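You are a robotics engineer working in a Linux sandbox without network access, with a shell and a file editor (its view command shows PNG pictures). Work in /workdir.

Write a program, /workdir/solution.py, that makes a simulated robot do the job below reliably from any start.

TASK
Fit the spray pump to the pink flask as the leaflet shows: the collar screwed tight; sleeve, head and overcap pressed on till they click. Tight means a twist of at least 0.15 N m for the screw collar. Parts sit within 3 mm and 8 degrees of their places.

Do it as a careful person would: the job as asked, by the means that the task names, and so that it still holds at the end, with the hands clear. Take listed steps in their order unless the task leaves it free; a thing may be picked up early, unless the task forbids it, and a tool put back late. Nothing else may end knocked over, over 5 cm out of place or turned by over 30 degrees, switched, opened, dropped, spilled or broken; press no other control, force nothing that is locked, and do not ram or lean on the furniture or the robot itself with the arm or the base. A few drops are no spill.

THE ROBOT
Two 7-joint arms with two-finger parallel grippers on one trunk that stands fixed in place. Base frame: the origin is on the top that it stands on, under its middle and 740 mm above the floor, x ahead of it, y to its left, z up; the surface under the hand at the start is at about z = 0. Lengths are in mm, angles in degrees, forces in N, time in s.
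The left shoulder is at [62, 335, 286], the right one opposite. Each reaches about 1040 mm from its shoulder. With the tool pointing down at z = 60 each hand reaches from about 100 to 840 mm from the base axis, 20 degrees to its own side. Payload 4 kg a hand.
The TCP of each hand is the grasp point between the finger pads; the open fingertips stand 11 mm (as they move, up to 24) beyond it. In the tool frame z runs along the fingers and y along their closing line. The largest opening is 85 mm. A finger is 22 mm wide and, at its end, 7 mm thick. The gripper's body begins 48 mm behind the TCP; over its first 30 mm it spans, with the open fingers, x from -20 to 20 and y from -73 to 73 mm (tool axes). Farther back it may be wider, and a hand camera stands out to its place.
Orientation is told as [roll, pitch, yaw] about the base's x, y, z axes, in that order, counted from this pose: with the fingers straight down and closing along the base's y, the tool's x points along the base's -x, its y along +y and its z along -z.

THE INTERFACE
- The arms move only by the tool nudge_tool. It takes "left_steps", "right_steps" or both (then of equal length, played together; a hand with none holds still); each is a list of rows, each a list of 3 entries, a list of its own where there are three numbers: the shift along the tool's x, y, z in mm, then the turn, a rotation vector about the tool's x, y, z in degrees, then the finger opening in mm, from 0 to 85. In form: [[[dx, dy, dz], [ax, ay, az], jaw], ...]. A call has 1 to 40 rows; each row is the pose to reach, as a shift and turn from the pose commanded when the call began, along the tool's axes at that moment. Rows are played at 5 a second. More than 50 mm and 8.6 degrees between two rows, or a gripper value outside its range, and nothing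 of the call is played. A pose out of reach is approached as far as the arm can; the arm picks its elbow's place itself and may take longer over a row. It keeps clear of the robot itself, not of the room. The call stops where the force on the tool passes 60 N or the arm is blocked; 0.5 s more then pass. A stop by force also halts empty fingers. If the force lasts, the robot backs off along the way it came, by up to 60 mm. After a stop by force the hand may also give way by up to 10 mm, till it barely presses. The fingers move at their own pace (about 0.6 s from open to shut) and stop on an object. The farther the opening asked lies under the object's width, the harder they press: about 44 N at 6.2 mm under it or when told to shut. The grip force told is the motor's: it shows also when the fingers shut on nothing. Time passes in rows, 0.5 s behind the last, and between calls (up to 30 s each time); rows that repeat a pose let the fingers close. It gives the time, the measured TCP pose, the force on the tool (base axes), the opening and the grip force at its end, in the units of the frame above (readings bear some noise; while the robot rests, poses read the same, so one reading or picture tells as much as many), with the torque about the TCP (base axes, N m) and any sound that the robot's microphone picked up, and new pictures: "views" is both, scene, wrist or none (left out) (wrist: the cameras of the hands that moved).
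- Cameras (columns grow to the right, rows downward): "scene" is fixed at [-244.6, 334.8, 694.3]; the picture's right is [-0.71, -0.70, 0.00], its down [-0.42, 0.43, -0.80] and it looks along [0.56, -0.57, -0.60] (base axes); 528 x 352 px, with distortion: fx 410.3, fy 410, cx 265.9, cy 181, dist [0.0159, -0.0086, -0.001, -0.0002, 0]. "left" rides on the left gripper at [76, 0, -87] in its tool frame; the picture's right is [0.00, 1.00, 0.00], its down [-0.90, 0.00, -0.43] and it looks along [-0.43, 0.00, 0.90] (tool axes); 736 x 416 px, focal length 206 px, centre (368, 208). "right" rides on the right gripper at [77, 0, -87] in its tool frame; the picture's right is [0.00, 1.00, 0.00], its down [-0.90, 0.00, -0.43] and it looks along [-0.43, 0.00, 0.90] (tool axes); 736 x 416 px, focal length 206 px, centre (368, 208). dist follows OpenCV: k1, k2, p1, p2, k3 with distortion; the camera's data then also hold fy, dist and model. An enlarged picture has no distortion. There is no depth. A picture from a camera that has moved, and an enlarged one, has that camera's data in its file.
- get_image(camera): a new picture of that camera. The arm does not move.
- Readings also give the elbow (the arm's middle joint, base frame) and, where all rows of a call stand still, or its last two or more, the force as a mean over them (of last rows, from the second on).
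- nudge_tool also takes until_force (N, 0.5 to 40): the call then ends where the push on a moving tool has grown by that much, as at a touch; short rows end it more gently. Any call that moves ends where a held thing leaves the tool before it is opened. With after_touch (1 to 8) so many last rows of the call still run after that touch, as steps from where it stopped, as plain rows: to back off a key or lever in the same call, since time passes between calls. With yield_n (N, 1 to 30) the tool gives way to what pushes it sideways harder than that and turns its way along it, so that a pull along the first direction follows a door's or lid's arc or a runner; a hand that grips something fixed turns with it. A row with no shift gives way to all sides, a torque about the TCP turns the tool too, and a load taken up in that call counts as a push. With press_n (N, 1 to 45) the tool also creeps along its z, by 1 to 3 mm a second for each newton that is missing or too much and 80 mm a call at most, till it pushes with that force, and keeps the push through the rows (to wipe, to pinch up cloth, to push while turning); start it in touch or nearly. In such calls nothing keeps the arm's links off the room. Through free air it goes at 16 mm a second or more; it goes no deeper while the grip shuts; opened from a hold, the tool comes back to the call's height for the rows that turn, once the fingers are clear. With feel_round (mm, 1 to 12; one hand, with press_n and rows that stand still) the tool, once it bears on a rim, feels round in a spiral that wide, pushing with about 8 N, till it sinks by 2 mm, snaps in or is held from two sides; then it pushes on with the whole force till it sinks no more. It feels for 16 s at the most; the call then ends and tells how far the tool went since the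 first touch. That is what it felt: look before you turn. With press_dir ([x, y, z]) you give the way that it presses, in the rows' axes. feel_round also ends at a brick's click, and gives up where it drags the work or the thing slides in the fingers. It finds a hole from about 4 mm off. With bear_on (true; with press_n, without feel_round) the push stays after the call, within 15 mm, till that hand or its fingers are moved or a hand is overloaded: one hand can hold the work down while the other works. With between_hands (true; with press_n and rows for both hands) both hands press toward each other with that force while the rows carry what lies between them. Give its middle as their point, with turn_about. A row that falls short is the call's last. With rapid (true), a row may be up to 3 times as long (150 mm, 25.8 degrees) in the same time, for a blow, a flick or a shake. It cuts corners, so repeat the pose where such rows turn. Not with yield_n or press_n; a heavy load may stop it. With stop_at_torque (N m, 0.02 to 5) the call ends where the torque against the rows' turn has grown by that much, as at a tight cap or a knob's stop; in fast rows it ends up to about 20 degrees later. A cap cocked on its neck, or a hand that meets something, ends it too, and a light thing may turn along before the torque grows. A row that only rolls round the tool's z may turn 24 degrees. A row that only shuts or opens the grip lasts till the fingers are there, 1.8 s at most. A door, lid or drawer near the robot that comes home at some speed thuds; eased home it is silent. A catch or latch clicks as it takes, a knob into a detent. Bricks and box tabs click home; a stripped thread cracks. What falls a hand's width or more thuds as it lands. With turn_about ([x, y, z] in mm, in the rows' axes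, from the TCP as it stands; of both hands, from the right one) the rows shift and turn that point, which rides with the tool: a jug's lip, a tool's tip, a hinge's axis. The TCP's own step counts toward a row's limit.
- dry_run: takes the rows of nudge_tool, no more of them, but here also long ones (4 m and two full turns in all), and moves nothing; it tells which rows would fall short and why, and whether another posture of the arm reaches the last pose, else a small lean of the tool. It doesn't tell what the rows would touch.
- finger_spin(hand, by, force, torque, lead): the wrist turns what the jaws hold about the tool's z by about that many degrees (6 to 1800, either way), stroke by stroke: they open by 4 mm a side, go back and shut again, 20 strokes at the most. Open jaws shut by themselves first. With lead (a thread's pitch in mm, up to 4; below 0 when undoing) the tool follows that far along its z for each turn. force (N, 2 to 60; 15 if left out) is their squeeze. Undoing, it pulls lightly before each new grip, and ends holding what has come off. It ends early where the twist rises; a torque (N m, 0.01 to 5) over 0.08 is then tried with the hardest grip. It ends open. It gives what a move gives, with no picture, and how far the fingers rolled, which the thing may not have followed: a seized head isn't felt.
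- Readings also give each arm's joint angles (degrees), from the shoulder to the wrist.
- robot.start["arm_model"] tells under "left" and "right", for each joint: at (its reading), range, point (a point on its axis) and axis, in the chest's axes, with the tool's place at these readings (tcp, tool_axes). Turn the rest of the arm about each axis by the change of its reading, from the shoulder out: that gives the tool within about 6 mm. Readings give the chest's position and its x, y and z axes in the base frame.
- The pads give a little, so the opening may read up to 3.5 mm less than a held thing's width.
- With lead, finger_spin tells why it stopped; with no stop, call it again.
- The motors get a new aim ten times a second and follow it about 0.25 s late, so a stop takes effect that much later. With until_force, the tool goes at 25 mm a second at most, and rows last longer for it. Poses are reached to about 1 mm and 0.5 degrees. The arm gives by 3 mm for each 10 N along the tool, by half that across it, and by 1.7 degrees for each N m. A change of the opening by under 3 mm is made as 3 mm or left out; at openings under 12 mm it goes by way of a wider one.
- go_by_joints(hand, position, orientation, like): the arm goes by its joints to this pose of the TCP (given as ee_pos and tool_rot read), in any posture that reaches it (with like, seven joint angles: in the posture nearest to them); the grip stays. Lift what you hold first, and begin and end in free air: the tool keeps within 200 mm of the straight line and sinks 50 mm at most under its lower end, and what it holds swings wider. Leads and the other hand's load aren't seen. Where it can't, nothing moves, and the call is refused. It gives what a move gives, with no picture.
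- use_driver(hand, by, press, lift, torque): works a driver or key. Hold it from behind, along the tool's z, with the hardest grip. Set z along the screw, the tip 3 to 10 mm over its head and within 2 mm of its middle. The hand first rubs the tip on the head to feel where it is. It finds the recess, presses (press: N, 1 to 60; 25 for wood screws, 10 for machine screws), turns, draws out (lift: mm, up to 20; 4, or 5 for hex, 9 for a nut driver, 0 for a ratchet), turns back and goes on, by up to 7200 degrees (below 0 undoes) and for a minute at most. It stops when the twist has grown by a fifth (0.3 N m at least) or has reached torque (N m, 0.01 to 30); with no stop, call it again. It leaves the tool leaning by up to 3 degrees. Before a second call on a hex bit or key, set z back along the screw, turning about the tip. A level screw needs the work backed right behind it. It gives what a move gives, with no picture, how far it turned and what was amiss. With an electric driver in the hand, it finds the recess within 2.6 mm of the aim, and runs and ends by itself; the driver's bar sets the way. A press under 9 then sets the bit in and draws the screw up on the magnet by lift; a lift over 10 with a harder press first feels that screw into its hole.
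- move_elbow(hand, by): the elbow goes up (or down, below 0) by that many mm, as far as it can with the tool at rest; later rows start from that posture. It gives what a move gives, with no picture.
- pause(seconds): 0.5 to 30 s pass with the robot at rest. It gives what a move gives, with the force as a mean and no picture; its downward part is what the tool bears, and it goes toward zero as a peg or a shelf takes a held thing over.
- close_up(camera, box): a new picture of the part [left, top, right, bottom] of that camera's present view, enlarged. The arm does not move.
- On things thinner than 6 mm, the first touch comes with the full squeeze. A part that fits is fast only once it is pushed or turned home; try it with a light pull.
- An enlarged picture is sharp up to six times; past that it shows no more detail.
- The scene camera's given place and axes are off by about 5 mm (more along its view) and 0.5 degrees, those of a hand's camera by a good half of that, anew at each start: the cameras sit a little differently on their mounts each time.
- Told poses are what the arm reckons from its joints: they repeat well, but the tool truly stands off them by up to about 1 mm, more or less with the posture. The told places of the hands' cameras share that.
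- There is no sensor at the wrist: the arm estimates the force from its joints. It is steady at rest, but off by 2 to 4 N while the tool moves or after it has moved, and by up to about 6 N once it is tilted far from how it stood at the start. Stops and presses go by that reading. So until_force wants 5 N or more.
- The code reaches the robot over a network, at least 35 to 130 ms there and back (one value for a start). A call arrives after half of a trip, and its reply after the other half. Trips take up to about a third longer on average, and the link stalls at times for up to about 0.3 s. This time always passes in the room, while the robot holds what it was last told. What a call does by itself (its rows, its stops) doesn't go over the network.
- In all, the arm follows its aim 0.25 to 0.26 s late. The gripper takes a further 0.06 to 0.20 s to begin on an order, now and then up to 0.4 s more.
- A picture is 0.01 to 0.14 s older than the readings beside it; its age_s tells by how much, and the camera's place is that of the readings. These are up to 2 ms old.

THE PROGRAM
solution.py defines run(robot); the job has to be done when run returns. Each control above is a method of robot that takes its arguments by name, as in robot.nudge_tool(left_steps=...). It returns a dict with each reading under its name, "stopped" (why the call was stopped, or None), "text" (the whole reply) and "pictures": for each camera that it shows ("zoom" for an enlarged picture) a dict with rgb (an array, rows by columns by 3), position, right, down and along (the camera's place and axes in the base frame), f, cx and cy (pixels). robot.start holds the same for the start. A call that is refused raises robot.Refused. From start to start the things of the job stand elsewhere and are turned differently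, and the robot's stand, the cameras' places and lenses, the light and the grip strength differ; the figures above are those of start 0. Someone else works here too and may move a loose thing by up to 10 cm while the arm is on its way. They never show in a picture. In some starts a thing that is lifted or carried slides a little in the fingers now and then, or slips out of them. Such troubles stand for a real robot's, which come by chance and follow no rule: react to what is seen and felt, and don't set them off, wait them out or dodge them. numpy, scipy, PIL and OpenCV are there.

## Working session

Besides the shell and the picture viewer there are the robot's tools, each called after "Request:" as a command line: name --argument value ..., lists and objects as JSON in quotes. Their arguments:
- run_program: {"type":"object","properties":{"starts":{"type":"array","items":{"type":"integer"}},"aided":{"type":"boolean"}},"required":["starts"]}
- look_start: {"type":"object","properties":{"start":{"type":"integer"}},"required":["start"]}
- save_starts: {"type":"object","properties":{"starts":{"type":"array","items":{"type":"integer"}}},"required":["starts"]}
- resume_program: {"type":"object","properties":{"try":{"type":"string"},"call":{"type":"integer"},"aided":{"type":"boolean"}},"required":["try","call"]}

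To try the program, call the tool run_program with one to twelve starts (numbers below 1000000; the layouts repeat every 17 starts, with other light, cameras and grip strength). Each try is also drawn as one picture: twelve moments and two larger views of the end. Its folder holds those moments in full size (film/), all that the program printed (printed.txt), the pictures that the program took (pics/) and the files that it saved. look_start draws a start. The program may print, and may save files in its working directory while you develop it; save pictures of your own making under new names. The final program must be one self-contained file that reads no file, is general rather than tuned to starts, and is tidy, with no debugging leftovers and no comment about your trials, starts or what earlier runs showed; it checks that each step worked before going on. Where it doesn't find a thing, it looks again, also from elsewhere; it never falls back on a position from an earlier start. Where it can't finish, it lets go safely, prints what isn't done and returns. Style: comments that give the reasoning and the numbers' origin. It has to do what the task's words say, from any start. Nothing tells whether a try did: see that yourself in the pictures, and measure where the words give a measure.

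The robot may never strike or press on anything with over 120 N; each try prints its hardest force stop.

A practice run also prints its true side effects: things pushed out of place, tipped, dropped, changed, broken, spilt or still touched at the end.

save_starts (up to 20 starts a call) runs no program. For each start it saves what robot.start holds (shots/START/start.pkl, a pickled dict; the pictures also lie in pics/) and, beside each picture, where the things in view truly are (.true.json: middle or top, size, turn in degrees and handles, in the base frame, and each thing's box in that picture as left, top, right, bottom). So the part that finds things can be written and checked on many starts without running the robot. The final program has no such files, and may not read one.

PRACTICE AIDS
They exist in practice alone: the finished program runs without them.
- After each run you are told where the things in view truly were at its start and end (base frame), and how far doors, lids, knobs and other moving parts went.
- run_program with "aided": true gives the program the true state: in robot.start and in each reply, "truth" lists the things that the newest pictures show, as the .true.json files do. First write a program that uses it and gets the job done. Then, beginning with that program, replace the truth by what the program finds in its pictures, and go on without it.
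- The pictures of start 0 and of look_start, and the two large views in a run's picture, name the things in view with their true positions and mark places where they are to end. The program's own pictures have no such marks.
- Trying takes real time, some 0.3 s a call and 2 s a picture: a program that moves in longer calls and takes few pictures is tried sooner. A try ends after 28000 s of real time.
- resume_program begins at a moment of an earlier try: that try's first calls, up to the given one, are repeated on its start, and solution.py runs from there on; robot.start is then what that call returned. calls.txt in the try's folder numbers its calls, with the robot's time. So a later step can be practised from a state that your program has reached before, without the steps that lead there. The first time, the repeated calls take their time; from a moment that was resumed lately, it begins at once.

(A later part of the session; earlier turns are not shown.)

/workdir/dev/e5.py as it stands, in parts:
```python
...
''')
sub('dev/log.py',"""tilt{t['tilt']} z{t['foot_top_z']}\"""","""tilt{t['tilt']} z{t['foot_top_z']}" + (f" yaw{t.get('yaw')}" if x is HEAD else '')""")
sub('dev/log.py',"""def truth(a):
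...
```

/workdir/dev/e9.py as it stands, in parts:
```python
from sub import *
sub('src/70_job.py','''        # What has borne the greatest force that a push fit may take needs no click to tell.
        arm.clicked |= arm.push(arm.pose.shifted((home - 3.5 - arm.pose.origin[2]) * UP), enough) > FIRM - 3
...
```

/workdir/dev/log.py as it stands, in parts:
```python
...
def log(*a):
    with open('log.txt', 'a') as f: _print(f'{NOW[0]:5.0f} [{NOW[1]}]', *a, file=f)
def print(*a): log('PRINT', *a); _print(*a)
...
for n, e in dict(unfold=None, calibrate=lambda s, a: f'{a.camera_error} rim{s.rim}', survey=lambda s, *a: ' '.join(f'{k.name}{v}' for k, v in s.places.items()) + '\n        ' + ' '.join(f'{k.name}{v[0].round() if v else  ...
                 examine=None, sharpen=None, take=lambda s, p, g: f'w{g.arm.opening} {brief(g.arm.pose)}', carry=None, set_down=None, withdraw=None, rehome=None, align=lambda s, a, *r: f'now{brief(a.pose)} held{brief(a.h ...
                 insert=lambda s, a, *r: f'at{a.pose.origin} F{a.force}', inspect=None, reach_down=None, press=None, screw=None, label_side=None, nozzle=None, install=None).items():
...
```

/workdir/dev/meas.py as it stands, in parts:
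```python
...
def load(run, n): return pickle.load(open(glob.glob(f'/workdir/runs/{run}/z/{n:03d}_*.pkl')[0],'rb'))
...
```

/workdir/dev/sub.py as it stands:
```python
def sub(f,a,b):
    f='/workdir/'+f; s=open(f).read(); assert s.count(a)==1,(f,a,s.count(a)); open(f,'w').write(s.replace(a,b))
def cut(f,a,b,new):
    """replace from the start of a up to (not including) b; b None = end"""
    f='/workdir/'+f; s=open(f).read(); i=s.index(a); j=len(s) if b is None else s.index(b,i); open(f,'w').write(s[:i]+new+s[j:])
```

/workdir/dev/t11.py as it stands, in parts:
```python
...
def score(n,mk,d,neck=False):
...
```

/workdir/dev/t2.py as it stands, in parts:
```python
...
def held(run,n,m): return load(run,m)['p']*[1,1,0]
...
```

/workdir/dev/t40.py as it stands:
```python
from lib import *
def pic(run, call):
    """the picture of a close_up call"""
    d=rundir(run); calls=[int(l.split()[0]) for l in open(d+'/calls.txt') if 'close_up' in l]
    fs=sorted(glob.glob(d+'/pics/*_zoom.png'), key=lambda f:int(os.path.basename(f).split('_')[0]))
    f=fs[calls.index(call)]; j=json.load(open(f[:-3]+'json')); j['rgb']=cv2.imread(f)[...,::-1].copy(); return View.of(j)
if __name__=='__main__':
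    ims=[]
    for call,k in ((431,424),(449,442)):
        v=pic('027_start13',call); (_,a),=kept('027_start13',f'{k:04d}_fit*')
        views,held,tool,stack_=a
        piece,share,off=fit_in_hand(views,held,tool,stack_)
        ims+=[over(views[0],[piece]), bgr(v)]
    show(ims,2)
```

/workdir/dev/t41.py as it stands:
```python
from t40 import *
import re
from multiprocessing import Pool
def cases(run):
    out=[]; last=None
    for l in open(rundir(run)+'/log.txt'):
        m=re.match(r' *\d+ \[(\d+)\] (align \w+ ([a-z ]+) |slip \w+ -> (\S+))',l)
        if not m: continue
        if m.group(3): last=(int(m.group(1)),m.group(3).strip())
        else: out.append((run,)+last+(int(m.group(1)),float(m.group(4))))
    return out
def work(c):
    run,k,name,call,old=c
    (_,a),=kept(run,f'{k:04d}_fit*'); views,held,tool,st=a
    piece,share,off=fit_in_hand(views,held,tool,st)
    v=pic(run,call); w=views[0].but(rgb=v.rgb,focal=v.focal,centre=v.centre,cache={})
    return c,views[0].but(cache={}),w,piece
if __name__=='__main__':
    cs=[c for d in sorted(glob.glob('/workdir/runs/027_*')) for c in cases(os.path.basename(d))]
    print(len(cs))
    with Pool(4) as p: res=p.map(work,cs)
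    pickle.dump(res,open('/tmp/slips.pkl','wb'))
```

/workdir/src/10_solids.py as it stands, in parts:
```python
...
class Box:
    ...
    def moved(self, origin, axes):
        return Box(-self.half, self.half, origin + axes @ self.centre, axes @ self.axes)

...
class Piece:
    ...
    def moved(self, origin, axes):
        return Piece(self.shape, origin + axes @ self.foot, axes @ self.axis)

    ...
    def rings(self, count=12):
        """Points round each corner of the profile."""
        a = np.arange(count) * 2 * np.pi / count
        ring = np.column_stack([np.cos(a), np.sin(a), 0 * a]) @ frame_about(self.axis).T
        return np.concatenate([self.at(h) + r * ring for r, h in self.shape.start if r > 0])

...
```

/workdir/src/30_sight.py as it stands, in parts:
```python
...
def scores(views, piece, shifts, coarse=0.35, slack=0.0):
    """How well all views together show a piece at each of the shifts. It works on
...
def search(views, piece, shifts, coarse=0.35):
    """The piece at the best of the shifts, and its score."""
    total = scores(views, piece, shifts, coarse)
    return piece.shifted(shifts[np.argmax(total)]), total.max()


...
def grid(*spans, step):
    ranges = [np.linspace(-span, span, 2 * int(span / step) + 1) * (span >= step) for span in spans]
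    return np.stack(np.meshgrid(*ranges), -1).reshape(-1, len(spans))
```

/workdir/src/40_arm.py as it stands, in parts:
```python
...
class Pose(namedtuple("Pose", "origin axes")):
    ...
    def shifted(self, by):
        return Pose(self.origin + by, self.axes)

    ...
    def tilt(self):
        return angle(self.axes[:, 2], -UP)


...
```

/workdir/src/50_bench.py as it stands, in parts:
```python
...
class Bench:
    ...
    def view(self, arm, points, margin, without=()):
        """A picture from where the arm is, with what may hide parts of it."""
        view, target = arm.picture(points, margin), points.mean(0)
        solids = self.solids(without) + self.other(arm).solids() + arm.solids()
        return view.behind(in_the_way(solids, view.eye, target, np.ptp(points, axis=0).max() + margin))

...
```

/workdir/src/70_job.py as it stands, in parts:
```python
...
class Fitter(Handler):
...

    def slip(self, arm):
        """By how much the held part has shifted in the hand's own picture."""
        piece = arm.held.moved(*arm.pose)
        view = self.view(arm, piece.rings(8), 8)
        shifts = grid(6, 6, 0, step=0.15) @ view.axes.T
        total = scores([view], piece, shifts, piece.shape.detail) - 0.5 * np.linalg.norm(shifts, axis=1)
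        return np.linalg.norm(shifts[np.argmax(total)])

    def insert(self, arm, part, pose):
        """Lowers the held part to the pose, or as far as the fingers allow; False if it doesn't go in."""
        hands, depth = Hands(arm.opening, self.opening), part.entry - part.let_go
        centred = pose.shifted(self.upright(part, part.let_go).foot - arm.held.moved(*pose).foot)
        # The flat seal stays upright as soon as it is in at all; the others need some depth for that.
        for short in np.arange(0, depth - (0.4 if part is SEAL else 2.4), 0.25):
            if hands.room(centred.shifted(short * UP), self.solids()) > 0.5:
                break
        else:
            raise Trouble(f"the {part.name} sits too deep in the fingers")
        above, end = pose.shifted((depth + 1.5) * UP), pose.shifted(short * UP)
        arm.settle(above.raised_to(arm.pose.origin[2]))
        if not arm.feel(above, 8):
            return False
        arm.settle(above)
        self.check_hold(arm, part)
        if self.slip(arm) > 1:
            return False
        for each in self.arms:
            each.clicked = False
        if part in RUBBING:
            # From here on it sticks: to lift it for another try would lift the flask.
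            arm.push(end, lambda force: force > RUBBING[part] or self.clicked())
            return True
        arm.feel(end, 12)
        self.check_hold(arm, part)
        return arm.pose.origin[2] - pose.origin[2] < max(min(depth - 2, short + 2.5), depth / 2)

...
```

```bash
cd /workdir/dev && sed -i 's/f=fs\[calls.index(call)\]/f=fs[int(np.argmin(np.abs(np.array(calls)-call+.4)))]/' t40.py && sed -i 's/Pool(4)/Pool(2)/' t41.py && time python3 t41.py && cat > t42.py <<'EOF'
from lib import *
res=pickle.load(open('/tmp/slips.pkl','rb'))
def slip(view,piece):
    shifts = grid(0.3, 6, 0, step=0.15) @ view.axes.T
    total = scores([view], piece, shifts, piece.shape.detail)
    n=np.linalg.norm(shifts,axis=1)
    far=n>1; 
    return total[far].max()-total[n<0.6].max(), total[n<0.6].max(), n[np.argmax(total)]
from collections import defaultdict
by=defaultdict(list)
for c,a,w,piece in res:
    r=[slip(a,piece),slip(w,piece)]+[slip(w,piece.shifted(s*w.axes[:,1])) for s in (-2,2)]
    by[c[2]].append((c,r))
for n,l in by.items():
    print(n)
    for c,r in l[:45]: print('  ',c[0][9:],c[3],c[4],' | '.join('%5.1f %5.1f %3.1f'%x for x in r))
EOF
python3 t42.py
```

```text
110
seal
   10 124 0.42 -36.1  32.4 0.0 | -29.2  33.0 0.0 |  38.3  -6.0 1.9 |  33.1  -1.5 1.9
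   11 185 0.3 -36.6  26.5 0.0 | -29.8  28.4 0.0 |  36.3  -8.4 2.0 |  31.1  -6.9 2.1
   12 121 0.3 -35.7  28.7 0.0 | -26.3  26.0 0.3 |  32.9  -6.6 1.9 |  32.8  -8.4 2.0
   13 118 0.3 -34.8  27.5 0.0 | -29.0  29.8 0.0 |  32.5  -4.0 1.9 |  30.3  -4.2 1.9
   16 126 0.45 -33.2  25.5 0.0 | -24.5  29.1 0.0 |  35.4  -7.3 2.0 |  36.2  -9.7 2.0
   3 121 0.0 -33.0  25.9 0.0 | -25.0  29.3 0.0 |  37.8 -10.2 2.0 |  32.8  -4.1 2.0
   4 125 0.3 -34.9  27.9 0.0 | -33.8  29.4 0.0 |  37.2  -7.2 2.0 |  35.9  -9.4 2.0
   6 125 0.0 -38.0  31.1 0.0 | -22.9  26.7 0.0 |  34.0  -7.1 2.0 |  40.4 -15.7 2.0
   7 181 0.0 -32.7  29.1 0.0 | -31.2  32.2 0.0 |  41.5  -8.9 2.0 |  37.0  -6.5 2.0
   8 120 0.0 -35.7  30.0 0.0 | -32.3  27.6 0.0 |  33.6  -6.3 1.9 |  31.7  -7.8 2.1
pump body
   10 333 0.0 -12.1  52.5 0.0 |  -9.3 -11.7 0.3 |  15.6 -26.5 2.0 |   6.4 -20.7 1.8
   11 373 0.62 -22.3  78.4 0.0 | -20.9  -0.8 0.0 |  16.7 -20.5 2.3 |  17.7 -21.3 2.1
   12 245 0.3 -31.7  47.7 0.0 | -31.2  17.5 0.0 |  43.8 -29.4 2.6 |  32.6 -20.9 2.3
   13 205 0.0 -37.7  65.1 0.0 | -26.9   7.3 0.0 |  33.3 -27.1 2.1 |  20.2 -19.3 2.5
   16 213 0.0 -29.7  37.7 0.0 | -31.7   9.8 0.3 |  37.5 -29.6 2.3 |  37.9 -31.4 2.3
   3 209 0.0 -33.8  39.9 0.0 | -34.0  12.1 0.3 |  46.3 -36.1 2.4 |  38.4 -29.6 2.4
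   4 208 0.45 -33.1  60.2 0.2 | -20.0   6.0 0.3 |  31.2 -26.5 2.6 |  20.6 -14.8 2.1
   6 216 0.67 -32.5  38.8 0.0 | -32.3   9.9 0.3 |  43.9 -35.2 2.6 |  35.9 -27.9 2.4
   6 239 0.3 -34.3  43.5 0.0 | -33.3  14.3 0.0 |  45.3 -33.8 2.6 |  39.5 -26.0 2.6
   7 272 0.0 -26.9  29.3 0.0 | -26.2  31.1 0.0 |  33.8  -2.8 2.4 |  42.4 -14.2 2.6
   8 205 0.42 -29.2  61.0 0.0 | -31.6  11.3 0.0 |  40.9 -31.1 2.4 |  29.1 -22.4 2.4
spring
   10 389 0.0  -3.0   5.7 0.0 |  -1.0   2.7 0.0 |   3.3  -0.7 2.1 |   1.2   0.2 0.7
   11 429 0.3  -3.1   3.1 0.0 |  -1.7   0.2 0.0 |   4.6  -4.1 2.1 |   1.9  -1.6 2.1
   12 300 0.9  -0.6   0.5 0.0 |   0.5  -1.5 1.2 |   0.8  -3.6 0.7 |   2.5  -4.3 2.1
   13 261 0.34  -2.0   3.9 0.0 |  -0.5   1.4 0.2 |   3.8  -2.4 2.7 |   1.3   0.1 1.5
   16 267 0.3  -1.4   1.2 0.0 |  -2.1   1.0 0.2 |   2.4  -1.4 2.1 |   1.1  -0.5 2.0
   3 274 0.3  -1.9   1.2 0.0 |  -2.7   2.0 0.2 |   3.4  -0.6 2.1 |   2.8  -1.2 1.8
   4 260 0.15  -3.0   2.6 0.1 |  -2.4   3.0 0.1 |   2.4   0.0 2.1 |   1.5   0.8 2.1
   6 378 0.34  -0.3   4.4 0.0 |   2.3  -1.5 3.9 |   3.3  -2.9 4.1 |   1.3  -1.2 2.0
   7 327 0.15  -2.1   1.7 0.0 |  -1.5   1.6 0.0 |   1.7  -1.9 0.8 |   3.1  -2.6 2.1
   8 419 0.34  -2.4   3.2 0.0 |   0.1  -1.8 2.0 |   1.4  -3.1 3.9 |   0.3  -1.7 2.0
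piston
   10 434 1.88  -3.2   2.4 0.3 |   1.0   1.5 2.0 |  -0.3   1.8 0.3 |   2.8  -0.7 3.9
   10 452 1.42  -1.6   5.2 0.4 |  -1.0   4.8 0.3 |   1.2   4.0 2.0 |   3.7   0.6 4.5
   10 470 0.45  -0.9   3.7 0.4 |  -0.5   3.4 0.4 |   0.6   3.1 2.0 |   2.8   0.6 4.2
   11 478 0.45  -1.5   0.5 0.0 |   0.2  -0.2 2.1 |  -1.1   1.2 0.0 |   2.1  -1.9 2.4
   12 346 2.56  -3.3   2.2 0.3 |   2.0  -0.5 2.3 |   0.3   1.1 2.0 |   7.4  -5.5 4.1
   12 364 0.81  -3.9   3.8 0.3 |   2.2   1.3 2.3 |  -0.9   2.5 0.4 |   8.2  -3.9 4.2
   13 312 2.25   0.3   2.6 2.0 |   2.1   2.4 2.2 |  -1.3   3.9 0.3 |   5.3   0.0 4.5
   13 330 2.48   1.0   2.2 2.0 |   2.5   2.2 2.3 |  -0.2   4.2 0.8 |   5.5  -0.2 4.5
   13 346 2.55   1.3   2.0 1.9 |   1.8   1.5 2.2 |  -0.9   3.0 0.6 |   5.6  -1.6 4.5
   13 374 4.81   0.6   1.3 1.3 |   1.2   1.2 3.3 |   0.3   1.8 1.6 |   3.5  -0.7 5.2
   13 431 2.76   2.1   2.0 2.3 |   2.2   1.5 2.6 |  -0.4   3.0 0.6 |   6.0  -1.3 4.5
   13 449 2.04   1.1   0.9 2.3 |   2.4   0.7 2.3 |  -0.0   1.9 0.3 |   4.3  -1.2 4.4
   13 467 2.62   3.4  -0.9 3.3 |   5.7  -1.5 3.1 |   1.4   1.8 1.3 |   6.5  -2.3 5.2
   13 485 4.99   0.6   1.5 2.3 |   1.9   0.7 2.0 |   0.7   2.5 5.6 |   3.6  -1.6 3.9
   13 503 2.76   0.7   2.4 2.0 |   2.5   1.3 2.0 |  -1.0   3.4 0.3 |   5.0  -1.5 3.9
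   13 558 2.98  -0.8   3.0 0.3 |   1.2   1.6 2.4 |  -0.9   2.6 0.0 |   3.8  -0.5 4.4
   13 577 4.36   3.7  -1.1 2.0 |   4.5  -1.5 3.6 |   1.9   1.3 1.2 |   3.7  -1.2 5.9
   13 595 5.26   4.1  -1.8 6.0 |   5.5  -1.8 3.3 |   2.1   1.4 1.3 |   4.3  -1.4 5.5
   13 608 2.98   0.2   2.1 2.3 |   2.3   1.3 2.3 |  -0.6   2.7 0.3 |   5.2  -1.3 4.4
   13 673 1.62   1.5   1.8 2.0 |   2.2   1.1 2.0 |  -1.9   3.1 0.0 |   5.0  -1.4 4.2
   13 691 5.35   0.7   1.6 1.9 |   2.3   1.0 2.1 |  -1.3   3.0 0.3 |   5.2  -1.5 4.2
   13 708 2.98   3.1  -0.7 5.3 |   4.3  -1.3 2.9 |   1.2   2.1 1.1 |   4.9  -2.2 5.6
   13 726 2.09   0.5   2.3 5.9 |   1.5   1.8 2.9 |  -0.3   3.3 0.6 |   5.2  -1.3 4.4
   13 742 2.51  -0.1   2.3 0.4 |   2.0   1.9 2.2 |  -1.6   3.4 0.3 |   6.5  -2.2 4.2
   13 795 2.66  -0.5   3.3 0.3 |  -0.4   2.0 0.4 |  -0.0   2.1 0.3 |   3.6  -0.6 4.5
   13 813 1.96  -0.6   2.4 0.3 |   0.7   2.3 2.3 |  -1.1   2.8 0.3 |   6.0  -2.3 4.2
   13 831 1.97   0.7   1.8 2.0 |   0.8   1.8 2.0 |  -0.2   2.0 0.0 |   5.2  -2.5 4.2
   13 849 2.29   0.5   1.7 2.3 |   2.3   1.4 2.7 |  -0.0   2.9 0.8 |   6.4  -1.8 4.5
   13 867 0.3  -1.0   0.2 0.3 |   0.3   0.1 2.0 |  -0.1  -0.2 0.3 |   3.5  -3.5 4.2
   16 309 2.21  -0.5   0.8 0.3 |   1.8  -0.9 2.1 |  -1.2   0.9 0.4 |   4.3  -3.3 4.2
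   16 324 3.79   2.8   0.3 1.5 |   4.5  -0.2 3.4 |   2.1   2.2 1.3 |   3.1   1.1 5.6
   16 337 3.37   3.3  -0.4 3.2 |   5.2  -1.2 3.5 |   1.1   2.4 1.7 |   4.6   0.0 5.6
   16 362 1.09   0.5   3.1 1.7 |   1.5   1.9 3.5 |   1.9   1.1 1.4 |   4.2  -0.6 5.1
   16 430 0.6  -0.6  -0.2 0.3 |  -0.3   0.2 0.3 |   0.5  -1.7 1.7 |   5.1  -3.5 2.4
   3 328 0.0  -5.1   4.7 0.3 |  -2.3   6.1 0.3 |   3.6   1.2 2.0 |   5.7  -0.2 2.0
   4 306 2.62   0.1   1.6 2.4 |   1.8   2.1 2.4 |  -0.9   2.8 0.5 |   3.1   0.8 4.7
   4 335 0.45  -0.9   0.5 0.0 |  -0.4  -0.5 0.3 |   2.1  -2.0 6.0 |   0.8  -1.2 1.7
   6 429 0.42  -3.3   6.2 0.3 |  -2.9   6.1 0.3 |   3.4   2.2 2.3 |   2.6   2.5 2.3
   7 374 1.65   3.0  -2.4 5.3 |   1.8  -2.2 1.1 |   3.3  -1.7 6.0 |   2.2  -2.8 3.2
   7 390 3.19   2.8  -1.2 4.3 |   2.8  -1.7 4.3 |   0.8   0.3 6.0 |   1.6  -0.9 2.5
   7 408 2.16   1.9  -0.7 3.6 |  -0.2   0.6 0.0 |   4.6  -0.9 5.7 |   2.5  -2.3 2.1
   7 427 2.77   1.7  -0.3 4.7 |   0.8   0.1 5.3 |   3.0  -1.4 6.0 |   2.2  -1.4 3.6
   7 442 0.0   1.1  -1.3 3.2 |   0.7  -0.9 6.0 |   4.1  -2.0 5.2 |   2.3  -3.0 3.6
   8 466 0.54  -0.5   1.1 0.3 |   1.3  -1.2 2.6 |   0.2  -1.1 0.8 |   5.2  -3.8 4.5
collar
   10 529 0.0 -59.7  50.8 0.0 | -46.7  44.3 0.0 |  50.1  -8.9 2.0 |  56.9 -15.7 2.3
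   11 541 0.3 -58.8  45.5 0.0 | -43.8  40.5 0.0 |  47.8 -12.3 2.1 |  58.4 -20.3 2.1
   12 424 0.3 -36.8  43.2 0.0 | -27.2  24.1 0.0 |  30.5  -9.5 2.1 |  39.2 -17.9 2.3
   13 921 0.42 -52.8  41.0 0.0 | -46.2  38.9 0.0 |  47.5 -13.8 1.9 |  46.5 -11.6 2.1
   16 486 0.42 -54.9  43.6 0.0 | -45.4  40.5 0.0 |  51.2 -12.9 2.1 |  53.1 -15.6 2.1
   3 386 0.3 -57.8  47.7 0.0 | -46.8  43.2 0.0 |  50.5 -10.9 2.0 |  52.8 -16.0 2.3
   4 396 0.3 -57.6  46.3 0.0 | -49.4  42.4 0.0 |  51.0 -11.4 2.1 |  54.2 -16.3 2.1
   6 488 0.42 -48.3  35.7 0.0 | -44.0  38.2 0.0 |  46.7 -12.9 2.0 |  56.0 -18.8 2.0
   7 501 0.0 -47.6  36.6 0.0 | -40.3  34.8 0.0 |  38.2  -6.5 2.1 |  53.4 -18.6 2.1
   8 526 0.3 -40.7  33.1 0.0 | -33.8  31.6 0.0 |  29.7  -2.1 2.1 |  44.3 -17.4 2.1
sleeve
   10 604 0.42 -69.0  78.0 0.0 | -79.7  79.4 0.0 |  93.5 -13.3 2.1 |  81.1  -7.8 2.1
   11 606 0.3 -89.4  85.5 0.0 | -74.9  81.1 0.0 |  86.3 -10.5 2.0 |  80.1  -7.1 2.3
   12 498 0.42 -95.1  86.9 0.0 | -77.3  80.9 0.0 |  95.4 -16.1 2.0 |  83.4  -7.1 2.3
   13 994 0.42 -39.8  61.2 0.0 | -36.5  65.8 0.0 |  58.5   9.6 2.0 |  63.5  -2.4 2.3
   16 557 0.3 -89.9  83.2 0.0 | -72.6  75.1 0.0 |  87.3 -17.3 1.9 |  74.9  -6.7 2.2
   3 464 0.3 -89.0  86.6 0.0 | -72.8  78.7 0.0 |  90.5 -16.7 2.1 |  74.0  -0.4 2.2
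   4 471 0.0 -84.7  77.9 0.0 | -66.7  66.7 0.0 |  81.5 -20.5 2.1 |  67.4  -8.1 2.1
   6 563 0.0 -77.6  62.2 0.0 | -74.0  58.1 0.0 |  77.7 -23.8 2.1 |  79.7 -24.2 2.1
   7 593 0.3 -76.8  72.6 0.0 | -60.2  63.1 0.0 |  78.1 -15.2 1.9 |  65.4  -8.5 1.9
   8 605 0.3 -85.3  79.1 0.0 | -70.0  74.6 0.0 |  92.1 -16.0 1.9 |  76.2  -6.3 2.2
head
   10 719 0.9 -17.5  16.6 0.3 | -18.5  12.1 0.3 |  23.9 -11.0 1.8 |  17.6  -9.0 2.4
   11 847 0.42 -18.7  13.4 0.3 | -16.0   7.5 0.0 |  18.9 -11.7 1.8 |  17.5 -10.6 2.3
   12 614 0.45 -13.6  10.8 0.3 |  -9.5   7.5 0.3 |  20.4 -14.0 2.0 |   9.7  -2.8 2.0
   13 1109 0.6 -12.6   9.4 0.3 | -14.1   8.9 0.3 |  15.6  -8.6 2.0 |  14.3  -6.1 2.1
   16 673 0.0 -11.3   9.6 0.3 | -10.5   8.8 0.3 |  15.0  -6.9 2.1 |  13.3  -4.2 2.0
   3 579 0.0 -16.5  14.9 0.0 | -15.8  11.6 0.0 |  18.2  -7.6 1.9 |  15.7  -5.2 2.1
   4 634 0.3 -15.5  10.4 0.0 | -13.9   7.8 0.0 |  16.6 -10.2 2.0 |  14.0  -6.9 2.0
   6 667 0.6 -10.0   7.0 0.3 | -11.3   8.6 0.3 |  11.2  -3.2 2.1 |  14.5  -5.8 2.0
   7 758 0.0 -14.7   9.3 0.3 | -13.1   9.2 0.0 |  15.4  -6.8 2.1 |  15.7  -7.1 2.0
   8 716 0.6 -13.2  10.8 0.3 | -11.3   8.8 0.3 |  16.2  -8.0 2.1 |  14.1  -5.3 2.0
overcap
   10 808 0.0 -59.0  64.5 0.0 | -64.6  65.3 0.0 |  73.2 -17.6 2.1 |  52.1   1.4 2.3
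   11 938 0.3 -68.4  64.6 0.0 | -67.8  67.1 0.0 |  69.2 -13.1 1.9 |  65.5  -7.0 2.2
   12 712 0.42 -62.6  73.2 0.0 | -34.6  24.9 0.0 |  41.5 -24.9 2.2 |  54.5 -33.2 2.2
   13 1179 0.0 -60.3  63.8 0.0 | -65.3  61.7 0.0 |  66.0 -17.0 2.2 |  58.4  -4.7 2.2
   8 870 0.42 -65.4  66.9 0.0 | -74.6  71.3 0.0 |  73.5  -8.9 2.1 |  67.3  -6.9 2.3
real	1m4.956s
user	2m6.366s
sys	0m0.540s
```

```bash
cd /workdir && python3 - <<'EOF'
import re,glob,numpy as np
def vecs(s): return [np.array([float(x) for x in v.replace(',',' ').split()]) for v in re.findall(r'\[([-\d. ,e]+)\]',s)]
for f in sorted(glob.glob('runs/0[12][97]_*/log.txt')):
    plan=None; out=[]
    for l in open(f):
        if ' take ' in l and 'RAISED' not in l:
            v=vecs(l[l.index('held'):]); plan=(v[0],v[1]); name=l.split('take ')[1].split(' G')[0]
        elif ' align ' in l and 'held<' in l:
            v=vecs(l[l.index('held<'):]); d=v[0]-plan[0]; a=np.degrees(np.arccos(np.clip(v[1]@plan[1]/np.linalg.norm(v[1])/np.linalg.norm(plan[1]),-1,1)))
            t=re.search(r'tilt(\d+)',l); now=re.search(r'now\(.*? t([\d.]+)',l)
            if np.hypot(d[0],d[2])>2.2 or a>3: out.append(f"{l.split()[0]}:{name} d{d.round(1)} a{a:.0f} T{t and t.group(1)}/{now.group(1)}")
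            plan=(v[0],v[1])
        elif 'left the tool' in l and 'PRINT' not in l and '!' in l: out.append(l.split()[0]+':OUT '+name)
    print(f[5:-8], out)
EOF
```

```text
017_start15 ['370:pump body d[ 1.6 -0.3 -1.6] a1 T1/15.1', '454:spring d[-1.7  0.5 -0. ] a4 T0/0.1', '470:spring d[ 1.6 -0.9 -2.4] a1 T4/4.4', '499:spring d[-0.4 -0.1  0.1] a3 T5/4.8', '1084:head d[0.8 0.1 0.1] a8 T1/0.3', '1157:head d[ 1.1  0.4 -0.9] a5 T0/0.1', '1192:head d[-0.5  1.2  0.4] a3 T4/3.9', '1466:head d[ 0.5  0.4 -0.8] a6 T0/0.1', '1479:head d[-0.8 -0.   0.3] a3 T5/5.6', '1686:head d[0.6 0.3 0.1] a7 T0/0.4', '1699:head d[-0.4 -0.4 -0. ] a7 T7/7.4', '1760:OUT head']
017_start4 ['247:seal d[ 2.9  0.1 -3.3] a2 T1/0.7', '263:seal d[-3.4  0.1  3.9] a3 T1/1.5', '291:seal d[ 2.2 -0.3 -2.9] a1 T1/0.7', '371:seal d[-2.5  0.4 -2.1] a1 T1/1.4', '394:seal d[ 4.5 -0.9 -0.4] a1 T1/0.5', '405:seal d[-2.6  0.4  2.5] a2 T0/0.4']
017_start9 ['199:seal d[-4.1  0.7  5.6] a2 T1/0.7', '210:seal d[ 2.8 -0.4 -3.8] a1 T2/2.0']
019_start0 ['419:OUT spring']
019_start1 []
019_start11 ['754:OUT sleeve']
019_start12 []
019_start2 []Traceback (most recent call last):
  File "<stdin>", line 7, in <module>
ValueError: substring not found
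```

```bash
cd /workdir && cat > dev/slides.py <<'EOF'
import re,glob,sys,numpy as np
def vecs(s): return [np.array([float(x) for x in v.replace(',',' ').split()]) for v in re.findall(r'\[([-\d. ,e]+)\]',s)]
for f in sorted(glob.glob(f'/workdir/runs/{sys.argv[1]}/log.txt')):
    plan=None; out=[]
    for l in open(f):
        if ' take ' in l and 'RAISED' not in l and 'held' in l:
            v=vecs(l[l.index('held'):]); plan=(v[0],v[1]); name=l.split('take ')[1].split(' G')[0]
        elif ' align ' in l and 'held<' in l:
            v=vecs(l[l.index('held<'):]); d=v[0]-plan[0]; a=np.degrees(np.arccos(np.clip(v[1]@plan[1]/np.linalg.norm(v[1])/np.linalg.norm(plan[1]),-1,1)))
            t=re.search(r'tilt(\d+)',l); now=re.search(r'now\(.*? t([\d.]+)',l)
            if np.hypot(d[0],d[2])>2.2 or a>3: out.append(f"{l.split()[0]}:{name} d{d.round(1)} a{a:.0f} T{t and t.group(1)}/{now.group(1)}")
            plan=(v[0],v[1])
        elif 'left the tool' in l and 'PRINT' not in l and '!' in l: out.append(l.split()[0]+':OUT '+name)
    print(f[14:-8], out)
EOF
python3 dev/slides.py '0[12][97]_*' | tail -16
```

```text
019_start11 ['754:OUT sleeve']
019_start12 []
019_start2 []
019_start3 ['532:OUT spring', '1040:spring d[ 2.8 -0.1  0.1] a7 T173/75.1', '1196:OUT collar']
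019_start5 ['279:pump body d[ 3.4 -0.7 -0. ] a2 T2/0.4', '543:collar d[ 1.   0.1 -2.2] a1 T1/14.9', '960:overcap d[-0.2  0.5 -4.2] a1 T0/0.4']
019_start7 []
027_start10 ['270:OUT pump body', '436:pump body d[ 2.9 -1.2  1.8] a2 T6/90.6', '450:pump body d[-0.5 -2.8  3.3] a3 T3/87.7', '1012:OUT sleeve']
027_start11 ['378:OUT pump body', '1078:OUT sleeve', '1188:OUT head']
027_start12 ['883:OUT sleeve']
027_start13 ['503:piston d[-1.6 -0.4 -0.4] a4 T1/1.2', '855:piston d[-1.   0.3 -0.4] a3 T1/0.7', '1550:OUT sleeve']
027_start16 ['490:piston d[-0.6 -0.4 -0. ] a4 T1/0.7', '936:OUT sleeve']
027_start3 ['386:spring d[-1.6  0.4 -0.9] a4 T11/98.3', '818:OUT sleeve']
027_start4 ['448:piston d[-0.2 -0.2 -0.1] a7 T0/0.2', '815:OUT sleeve']
027_start6 ['331:pump body d[ 0.9 -1.8 -2.1] a1 T1/1.3', '417:OUT spring', '1028:OUT sleeve']
027_start7 ['1020:OUT sleeve', '1076:OUT sleeve']
027_start8 ['404:OUT spring', '1043:OUT sleeve', '1087:OUT sleeve']
```

```bash
cd /workdir && grep -B3 -A3 "left the tool" runs/027_start12/log.txt runs/027_start3/log.txt -h | sed -E 's/ +/ /g' | cut -c1-210; grep -n "left the tool" runs/027_start{10,11,6,8}/log.txt | grep -v PRINT | cut -c1-140
```

```text
 880 [563] [351.5 50.3 140.4] F[-6. 5.6 47.6]
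 881 [564] [351.5 50.4 140.4] F[-5.8 4.6 51.4]
 882 [565] [351.2 50.6 140.6] F[-0.4 -0.6 19.3]
 883 [566] ! nudge_tool stopped in row 4 (left hand): the held thing left the tool; the commanded pose is now the measured one
 883 [566] press sleeve <[350.25 50.82 94.76] ax[ 0. -0. 1.]> -> None T[350.0, 50.0, 106.0] tilt0 z[95.0, 117.0] 
 889 [572] colour 0.62 support 0.62
 889 [572] inspect sleeve -> <[350.44 50.53 94.93] ax[-0. 0. 1.]> T[350.0, 50.0, 106.0] tilt0 z[95.0, 117.0] 
--
 815 [529] [351.4 50.9 140.7] F[-3.8 -1.1 50.4]
 816 [530] [351.2 51.1 140.6] F[-5.1 -1.4 52.1]
 817 [531] [351.2 50.5 141. ] F[ 0.8 5. 24.4]
 818 [532] ! nudge_tool stopped in row 4 (right hand): the held thing left the tool; the commanded pose is now the measured one
 818 [532] press sleeve <[351.02 49.42 94.79] ax[-0. 0. 1.]> -> None T[350.0, 50.0, 106.0] tilt0 z[95.0, 117.0] 
 824 [538] colour 0.70 support 0.70
 824 [538] inspect sleeve -> <[350.83 49.99 94.91] ax[-0. 0. 1.]> T[350.0, 50.0, 106.0] tilt0 z[95.0, 117.0] 
runs/027_start10/log.txt:49:  270 [194]    ! nudge_tool heard: thud | stopped in row 9 (left hand): the held thing left the tool; the comman
runs/027_start10/log.txt:50:  270 [194] carry left [36] 98.00 RAISED Trouble('the left hand did not get where it should (stopped in row 9 (l
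runs/027_start10/log.txt:189: 1012 [670]    ! nudge_tool stopped in row 4 (left hand): the held thing left the tool; the commanded pose is n
runs/027_start11/log.txt:59:  378 [246]    ! nudge_tool heard: thud | stopped in row 10 (left hand): the held thing left the tool; the comma
runs/027_start11/log.txt:60:  378 [246] carry left [36] 98.00 RAISED Trouble('the left hand did not get where it should (stopped in row 10 (
runs/027_start11/log.txt:183: 1078 [673]    ! nudge_tool stopped in row 3 (left hand): the held thing left the tool; the commanded pose is n
runs/027_start11/log.txt:199: 1188 [736]    ! nudge_tool stopped in row 9 (left hand): the held thing left the tool; the commanded pose is n
runs/027_start11/log.txt:200: 1188 [736] carry left [72] 45 RAISED Trouble('the left hand did not get where it should (stopped in row 9 (lef
runs/027_start11/log.txt:201: 1188 [736] set_down left head [72] RAISED Trouble('the left hand did not get where it should (stopped in row 9
runs/027_start6/log.txt:71:  417 [281]    ! nudge_tool heard: thud | stopped in row 9 (right hand): the held thing left the tool; the comman
runs/027_start6/log.txt:72:  417 [281] carry right [108] 19.50 RAISED Trouble('the right hand did not get where it should (stopped in row 9 
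runs/027_start6/log.txt:182: 1028 [626]    ! nudge_tool stopped in row 4 (right hand): the held thing left the tool; the commanded pose is n
runs/027_start8/log.txt:69:  404 [259]    ! nudge_tool heard: thud | stopped in row 9 (left hand): the held thing left the tool; the command
runs/027_start8/log.txt:70:  404 [259] carry left [36] 45 RAISED Trouble('the left hand did not get where it should (stopped in row 9 (left 
runs/027_start8/log.txt:71:  404 [259] set_down left spring [36] RAISED Trouble('the left hand did not get where it should (stopped in row 9
runs/027_start8/log.txt:165: 1043 [634]    ! nudge_tool stopped in row 3 (left hand): the held thing left the tool; the commanded pose is no
runs/027_start8/log.txt:186: 1087 [673]    ! nudge_tool stopped in row 4 (left hand): the held thing left the tool; the commanded pose is no
```

```bash
cd /workdir && grep -n -E "heard|insert . *(left|right)? *(sleeve|overcap|head)|insert (left|right) (sleeve|overcap|head)|press (sleeve|head|overcap)" runs/027_start{12,3,8,13}/log.txt | sed -E 's/ +/ /g; s/runs.027_start//; s/log.txt//' | cut -c1-150; W=150 dev/L 027_start12 840 885
```

```text
12/:132: 808 [500] insert left sleeve ([351.82 48.54 128.14] t0.3 y-40) -> True at[351.9 48.4 128.3] F[-0.8 0.3 0.8] T[350.0, 50.0, 108.0] tilt0 z[97.
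12/:141: 837 [525] ! nudge_tool heard: snap
12/:144: 840 [527] press sleeve <[350.13 50.96 96.14] ax[-0. 0. 1.]> -> None T[350.0, 50.0, 106.0] tilt0 z[95.0, 117.0] 
12/:165: 883 [566] press sleeve <[350.25 50.82 94.76] ax[ 0. -0. 1.]> -> None T[350.0, 50.0, 106.0] tilt0 z[95.0, 117.0] 
12/:186: 959 [623] ! nudge_tool heard: snap
12/:189: 960 [624] insert right head ([350.25 48.35 149.65] t14.6 y50) -> True at[349.7 47.7 146.6] F[-1.8 -0.3 9.1] T[350.0, 48.0, 130.0] tilt1 z[123
12/:212: 1090 [714] insert left overcap ([338.97 37.11 134.61] t90.2 y19) -> True at[339. 37.2 134.7] F[-1.9 1.3 -1.5] T[350.0, 49.0, 126.0] tilt0 z[1
12/:221: 1118 [736] ! nudge_tool heard: snap
12/:224: 1121 [738] press overcap <[350.51 50.17 105.19] ax[-0. 0. 1.]> -> None T[350.0, 50.0, 124.0] tilt0 z[104.0, 145.0] 
12/:246: 1167 [779] press overcap <[350.46 50.3 104.14] ax[0. 0. 1.]> -> None T[350.0, 50.0, 124.0] tilt0 z[104.0, 145.0] 
3/:125: 745 [466] insert right sleeve ([350.72 50.05 129.06] t0.2 y50) -> True at[350.9 50.3 129.2] F[ 0.5 -0.7 2.6] T[350.0, 50.0, 108.0] tilt0 z[96.
3/:134: 770 [488] ! nudge_tool heard: snap
3/:137: 773 [490] press sleeve <[351.21 49.75 95.91] ax[-0.01 -0. 1. ]> -> None T[350.0, 50.0, 106.0] tilt0 z[95.0, 117.0] 
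3/:161: 818 [532] press sleeve <[351.02 49.42 94.79] ax[-0. 0. 1.]> -> None T[350.0, 50.0, 106.0] tilt0 z[95.0, 117.0] 
3/:184: 889 [589] insert right head ([349.71 49.93 148.34] t0.2 y50) -> True at[349.5 49.6 149.1] F[-0.3 0.6 16.9] T[349.0, 50.0, 132.0] tilt0 z[125.0
3/:196: 918 [614] ! nudge_tool heard: snap
3/:199: 921 [616] press head <[350.13 49.36 127.38] ax[0. 0. 1.]> -> None T[351.0, 51.0, 131.0] tilt5 z[123.0, 139.0] yaw91.0 
3/:214: 958 [650] press head <[351.05 50.24 123.92] ax[0.08 0.02 1. ]> -> None T[351.0, 51.0, 131.0] tilt2 z[123.0, 138.0] yaw91.0 
3/:229: 994 [684] press head <[351.82 50.29 123.87] ax[ 0.03 -0.02 1. ]> -> None T[351.0, 51.0, 131.0] tilt1 z[124.0, 138.0] yaw91.0 
3/:244: 1032 [718] press head <[351.89 50.42 123.93] ax[ 0.01 -0.01 1. ]> -> None T[351.0, 51.0, 131.0] tilt1 z[124.0, 138.0] yaw90.0 
3/:259: 1069 [752] press head <[352.05 50.45 123.96] ax[ 0.01 -0.02 1. ]> -> None T[351.0, 51.0, 131.0] tilt1 z[124.0, 138.0] yaw90.0 
3/:275: 1107 [787] press head <[351.97 50.34 124.05] ax[ 0.02 -0.01 1. ]> -> None T[351.0, 51.0, 131.0] tilt2 z[124.0, 138.0] yaw90.0 
3/:290: 1143 [821] press head <[351.99 50.51 123.76] ax[-0. -0.02 1. ]> -> None T[351.0, 51.0, 131.0] tilt1 z[124.0, 138.0] yaw90.0 
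3/:305: 1178 [853] press head <[351.91 50.59 124.11] ax[-0. -0.02 1. ]> -> None T[351.0, 51.0, 131.0] tilt1 z[124.0, 138.0] yaw90.0 
8/:69: 404 [259] ! nudge_tool heard: thud | stopped in row 9 (left hand): the held thing left the tool; the commanded pose is now the measured one
8/:150: 1010 [607] insert left sleeve ([300.76 49.43 128.17] t0.3 y-50) -> True at[300.6 49.2 128.5] F[ 0.5 0. -0.8] T[300.0, 50.0, 108.0] tilt0 z[97.
8/:162: 1041 [632] ! nudge_tool heard: snap
8/:166: 1043 [634] press sleeve <[301.76 50.64 95.52] ax[-0. -0.01 1. ]> -> None T[300.0, 50.0, 106.0] tilt0 z[95.0, 117.0] 
8/:187: 1087 [673] press sleeve <[301.1 50.35 94.44] ax[ 0. -0.01 1. ]> -> None T[300.0, 50.0, 106.0] tilt0 z[95.0, 117.0] 
8/:208: 1166 [725] ! nudge_tool heard: snap
8/:211: 1167 [726] insert left head ([300.74 48.57 148. ] t0.1 y-50) -> True at[300. 49.9 146.4] F[0.5 0.1 7.6] T[299.0, 51.0, 130.0] tilt1 z[123.0, 1
8/:247: 1390 [872] insert left overcap ([300.1 49.72 153.82] t0.3 y-50) -> True at[299.9 49.4 153.5] F[ 0.3 -0.4 0. ] T[300.0, 49.0, 125.0] tilt0 z[10
8/:258: 1420 [897] ! nudge_tool heard: snap
8/:261: 1423 [899] press overcap <[301.5 49.55 104.56] ax[ 0. -0.01 1. ]> -> None T[300.0, 50.0, 124.0] tilt0 z[104.0, 145.0] 
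8/:281: 1460 [932] press overcap <[301.93 49.95 103.43] ax[-0. -0. 1.]> -> None T[300.0, 50.0, 124.0] tilt0 z[104.0, 145.0] 
13/:261: 1477 [996] insert right sleeve ([300.1 38.41 126.49] t14.8 y90) -> True at[300. 38.3 126.3] F[-0.6 -0.7 0.6] T[300.0, 51.0, 108.0] tilt0 z[96
13/:270: 1506 [1021] ! nudge_tool heard: snap
13/:273: 1509 [1023] press sleeve <[299.91 50.52 95.67] ax[-0. 0. 1.]> -> None T[300.0, 50.0, 106.0] tilt0 z[95.0, 117.0] 
13/:294: 1550 [1062] press sleeve <[301.05 50.89 93.8 ] ax[-0. -0. 1.]> -> None T[300.0, 50.0, 106.0] tilt0 z[95.0, 117.0] 
13/:315: 1628 [1118] ! nudge_tool heard: snap
13/:318: 1629 [1119] insert right head ([300.03 50.24 149.45] t0.4 y60) -> True at[298.9 49.5 147.4] F[0.4 1.2 9.1] T[299.0, 50.0, 130.0] tilt1 z[123.
13/:334: 1712 [1181] insert right overcap ([302.1 54.58 155.98] t15.1 y60) -> True at[301.6 54.6 156.4] F[-0.6 1.5 0.6] T[300.0, 51.0, 126.0] tilt0 z[
13/:345: 1739 [1205] ! nudge_tool heard: snap
13/:348: 1742 [1207] press overcap <[299.68 50.81 104.74] ax[-0. 0. 1.]> -> None T[300.0, 50.0, 124.0] tilt0 z[104.0, 145.0] 
13/:370: 1786 [1248] press overcap <[299.64 50.41 103.61] ax[0. 0. 1.]> -> None T[300.0, 50.0, 124.0] tilt0 z[104.0, 145.0] 
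 840 [527] press sleeve <[350.13 50.96 96.14] ax[-0 0 1.]> -> None T[350, 50, 106] tilt0 z[95, 117] 
 846 [533] inspect sleeve -> <[350.33 50.83 95.03] ax[-0 0 1.]> T[350, 50, 106] tilt0 z[95, 117] 
 852 [539] inspect sleeve -> <[350.25 50.82 94.76] ax[0 -0 1.]> T[350, 50, 106] tilt0 z[95, 117] 
 869 [552] reach_down sleeve <[350.25 50.82 94.76] ax[0 -0 1.]> 18.50 25.52 -> left T[350, 50, 106] tilt0 z[95, 117] 
 870 [553] [350.9 51.2 142.3] F[-0.8 0.2 1.6]
 871 [554] [351.1 51.2 140.6] F[-1.1 0.6 4.3]
 872 [555] [351 51.1 140.5] F[-0.6 1 8.3]
 873 [556] [351 51 140.5] F[-1.4 2.4 14.8]
 874 [557] [351.1 50.8 140.4] F[-2.3 3.1 19.2]
 875 [558] [351.4 50.9 140.4] F[-3.4 2.6 23.3]
 876 [559] [351.2 50.7 140.3] F[-3.3 3.3 29.3]
 877 [560] [351.1 50.7 140.3] F[-4.1 4.2 33.5]
 878 [561] [351.6 50.5 140.4] F[-5.1 3.7 37.8]
 879 [562] [351.5 50.4 140.4] F[-5.4 4.5 43.3]
 880 [563] [351.5 50.3 140.4] F[-6 5.6 47.6]
 881 [564] [351.5 50.4 140.4] F[-5.8 4.6 51.4]
 882 [565] [351.2 50.6 140.6] F[-0.4 -0.6 19.3]
 883 [566] ! nudge_tool stopped in row 4 (left hand): the held thing left the tool; the commanded pose is now the measured one
 883 [566] press sleeve <[350.25 50.82 94.76] ax[0 -0 1.]> -> None T[350, 50, 106] tilt0 z[95, 117] 
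```

```bash
cd /workdir/dev && cat > e10.py <<'EOF'
from sub import *
cut('src/70_job.py','    def slip(self, arm):','    def insert(','''    def slipped(self, arm):
        """Whether the held part has shifted in the hand's own picture, where the pads
        let it go only up or down."""
        piece = arm.held.moved(*arm.pose)
        view = self.view(arm, piece.rings(8), 8)
        shifts = grid(0.3, 6, 0, step=0.15) @ view.axes.T
        total, far = scores([view], piece, shifts, piece.shape.detail), np.linalg.norm(shifts, axis=1) > 1
        # The fingers' own edges can add up to 6 to a wrong place's score.
        return total[far].max() > total[~far].max() + 7

''')
sub('src/70_job.py','if self.slip(arm) > 1:','if self.slipped(arm):')
sub('dev/log.py',' slip=None',' slipped=None')
EOF
python3 e10.py; cd ..; W=220 dev/L 027_start6 400 700 'dry_run|recognise|colour|rehome|fit_in|^ *[0-9]+ \[[0-9]+\] +\['
```

```text
 415 [279] take spring G(right held<[0 0 33.26] ax[0 0 -1.]> spin342 open16) -> None w6.3 ([193.6 121.1 69.9] t0.3 y72) T[194, 120, 46] tilt1 z[37, 55] 
 417 [281] ! nudge_tool heard: thud | stopped in row 9 (right hand): the held thing left the tool; the commanded pose is now the measured one
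 417 [281] carry right [108] 19.50 RAISED Trouble('the right hand did not get where it should (stopped in row 9 (right hand): the held thing left the tool; the commanded pose is now the measur
 417 [281] PRINT Trying again, as the right hand did not get where it should (stopped in row 9 (right hand): the held thing left the tool; the commanded pose is now the measured one).
 424 [285] withdraw spring -> None T[198, -8, 3] tilt90 z[0, 7] 
 432 [291] examine spring [247.6 -38.8 10 ] -> <[243.51 -33.92 3.1 ] ax[1 -0 0.]> T[198, -8, 3] tilt90 z[0, 7] cpu7
 432 [291] pick NONE spring False 9
 432 [291] pick NONE spring True 1
 432 [291] PRINT Trying again, as there is no way to take the spring.
 459 [295] withdraw spring -> None T[198, -8, 3] tilt90 z[0, 7] 
 474 [304] examine spring [252.51 -33.94 3.1 ] -> None T[198, -8, 3] tilt90 z[0, 7] cpu11
 522 [333] survey -> None flask[248.97 -98.52 269.97] walls[249.63 -98 266.88] leaflet[487.67 -20.86 275.57] pump holder[129.89 -12.67 282.51] closure holder[239.22 -318.83 270.32]
 536 [339] examine spring [196.84 -5.52 4 ] -> <[191.59 -14.84 3.1 ] ax[0.65 0.76 0 ]> T[198, -8, 3] tilt90 z[0, 7] cpu3
 556 [345] sharpen left spring <[191.59 -14.84 3.1 ] ax[0.65 0.76 0 ]> -> <[193.18 -14.78 3.1 ] ax[0.66 0.75 0 ]> T[198, -8, 3] tilt90 z[0, 7] 
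 571 [355] take spring G(left held<[20 0 21.92] ax[-1 0 -0.]> spin0 open16) -> None w6.3 ([206.3 0 61.6] t0.2 y-131) T[198, -9, 40] tilt89 z[37, 44] 
 582 [362] carry left [108] 19.50 -> ([253.65 -78.01 125.27] t89.8 y85) 
 593 [371] align left spring [-0 -0 1.] -> ([253.94 -80.25 124.5 ] t89.6 y80) now([253.7 -78.8 144.7] t89.7 y101) held<[20.88 1.2 20.3 ] ax[-1 0 -0.01]> T[250, -99, 132] tilt0 z[123, 141] 
 603 [378] slip left -> 0.34 
 605 [379] insert left spring ([253.94 -80.25 124.5 ] t89.6 y80) -> True at[254 -79.9 124.5] F[1.3 -1.8 0.3] T[250, -100, 111] tilt0 z[102, 120] 
 615 [384] bore [42.35 43.71 46.14 170.96 208.58] 254.91775512695312 0.5705996131528046
 615 [384] install spring -> None T[250, -100, 95] tilt0 z[86, 104] cpu51
 626 [392] examine piston [145.76 -80.7 23 ] -> <[145.37 -81.57 16 ] ax[0 -0 1.]> T[146, -83, 30] tilt0 z[16, 44] 
 638 [398] sharpen left piston <[145.37 -81.57 16 ] ax[0 -0 1.]> -> <[147.45 -82.54 16 ] ax[0 -0 1.]> T[146, -83, 30] tilt0 z[16, 44] 
 657 [410] take piston G(left held<[0 0 38.17] ax[0 0 -1.]> spin192 open17) -> None w3.8 ([147.2 -81.8 91.6] t0.1 y-78) T[147, -82, 67] tilt0 z[53, 81] 
 660 [412] carry left [108] 19.60 -> ([249.26 -99.02 142.7 ] t0.2 y-70) 
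 670 [421] align left piston [-0 -0 1.] -> ([250.26 -100.2 142.59] t1.0 y-70) now([248.9 -99.7 162.3] t0.2 y-70) held<[0.76 -1.55 38.36] ax[-0.01 -0.01 -1 ]> T[249, -100, 138] tilt0 z[124, 152] 
 681 [429] slip left -> 0.42 
 688 [436] insert left piston ([250.26 -100.2 142.59] t1.0 y-70) -> True at[250.3 -100.2 142.2] F[1.3 -1.2 3.2] T[250, -100, 118] tilt1 z[104, 132] 
 697 [444] inspect piston -> <[251.03 -100.49 104.05] ax[0 -0.02 1 ]> T[250, -100, 118] tilt1 z[104, 132] 
 697 [444] install piston -> None T[250, -100, 118] tilt1 z[104, 132] cpu5
```

```bash
cd /workdir; W=200 dev/L 027_start8 360 720 'dry_run|recognise|colour|fit_in|^ *[0-9]+ \[[0-9]+\] +\['
```

```text
 374 [241] take spring G(left held<[12.24 0 32.24] ax[-0.5 0 -0.87]> spin216 open16) -> None w6.5 ([211.1 306.1 71.5] t29.9 y-54) T[206, 313, 46] tilt1 z[37, 56] 
 378 [243] carry left [108] 19.50 -> ([302.86 46.01 138.7 ] t29.9 y-50) 
 390 [251] ! REFUSED go_by_joints it found no way there; nothing moved
 390 [251] rehome right RAISED Refused('it found no way there; nothing moved')
 390 [251] align left spring [0 -0 1.] RAISED Refused('it found no way there; nothing moved') T[297, 52, 134] tilt1 z[125, 143]
 390 [251] PRINT Trying again, as it found no way there; nothing moved.
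 396 [254] rehome right -> None 
 402 [257] carry left [72] 45 RAISED Trouble('there is no way to carry the part')
 402 [257] set_down left spring [72] RAISED Trouble('there is no way to carry the part') T[464, 351, 374] tilt30 z[364, 384]
 404 [259] ! nudge_tool heard: thud | stopped in row 9 (left hand): the held thing left the tool; the commanded pose is now the measured one
 404 [259] carry left [36] 45 RAISED Trouble('the left hand did not get where it should (stopped in row 9 (left hand): the held thing left the tool; the commanded pose is now the measured
 404 [259] set_down left spring [36] RAISED Trouble('the left hand did not get where it should (stopped in row 9 (left hand): the held thing left the tool; the commanded pose is now the measured T[429
 430 [271] withdraw spring -> None T[429, 339, 3] tilt90 z[-1, 8] 
 436 [277] examine spring [451.64 376.19 8.42] -> None T[429, 339, 3] tilt90 z[-1, 8] cpu3
 474 [303] survey -> None flask[302.28 49.9 269.99] walls[296.47 53.05 270.15] leaflet[586.47 31.51 264.4 ] pump holder[280.27 308.44 275.91] closure holder[290.91 -170.57 269.68]
 496 [314] examine spring [430.57 338.74 4 ] -> None T[429, 339, 3] tilt90 z[-1, 8] cpu6
 511 [322] examine spring [246.04 -198.37 4 ] -> None T[429, 339, 3] tilt90 z[-1, 8] 
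 520 [328] examine spring [223.07 -319.91 4 ] -> None T[429, 339, 3] tilt90 z[-1, 8] 
 589 [386] survey -> None flask[300.82 50.08 270.02] walls[296.47 53.05 270.15] leaflet[586.47 31.51 264.4 ] pump holder[279.83 308.45 276.29] closure holder[290.56 -169.37 90.02]
 611 [394] examine spring [429.77 337.42 4 ] -> <[436.29 346.38 3.1 ] ax[-0.61 -0.79 0 ]> T[429, 339, 3] tilt90 z[-1, 8] 
 622 [397] sharpen left spring <[436.29 346.38 3.1 ] ax[-0.61 -0.79 0 ]> -> <[435.03 344.27 3.1 ] ax[-0.61 -0.79 0 ]> T[429, 339, 3] tilt90 z[-1, 8] 
 634 [404] take spring G(left held<[20 0 21.92] ax[-1 0 -0.]> spin0 open16) -> None w6.5 ([422.7 328.7 62.4] t0.2 y52) T[430, 338, 41] tilt90 z[36, 45] 
 639 [406] carry left [108] 19.50 -> ([310.72 69.01 124.54] t90.0 y145) 
 652 [415] align left spring [0 -0 1.] -> ([311.81 68.32 124.59] t89.9 y66) now([309.8 69.1 143.7] t90.1 y-163) held<[20.17 0.34 21.72] ax[-1 -0 -0.]> T[299, 50, 132] tilt179 z[123, 141] 
 659 [419] slip left -> 0.34 
 661 [420] insert left spring ([311.81 68.32 124.59] t89.9 y66) -> True at[311.8 68 124.4] F[2 1 -5.] T[301, 49, 112] tilt180 z[103, 121] 
 671 [425] bore [31.73 35.6 98.52 157.9 177.92] 240.5691680908203 0.4816247582205029
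 671 [425] install spring -> None T[301, 50, 95] tilt180 z[86, 104] cpu49
 678 [431] examine piston [284.67 240.54 23 ] -> <[286.07 238.68 16 ] ax[0 -0 1.]> T[285, 238, 30] tilt0 z[16, 44] 
 685 [435] sharpen left piston <[286.07 238.68 16 ] ax[0 -0 1.]> -> <[286.5 238.43 16 ] ax[-0 -0 1.]> T[285, 238, 30] tilt0 z[16, 44] 
 704 [447] take piston G(left held<[5.88 0 39.1 ] ax[-0.26 0 -0.97]> spin246 open17) -> None w4.0 ([290.2 235.9 92.6] t15.0 y-24) T[284, 238, 67] tilt0 z[53, 81] 
 708 [449] carry left [108] 19.60 -> ([302.57 45.97 143.6 ] t15.0 y-50) 
```

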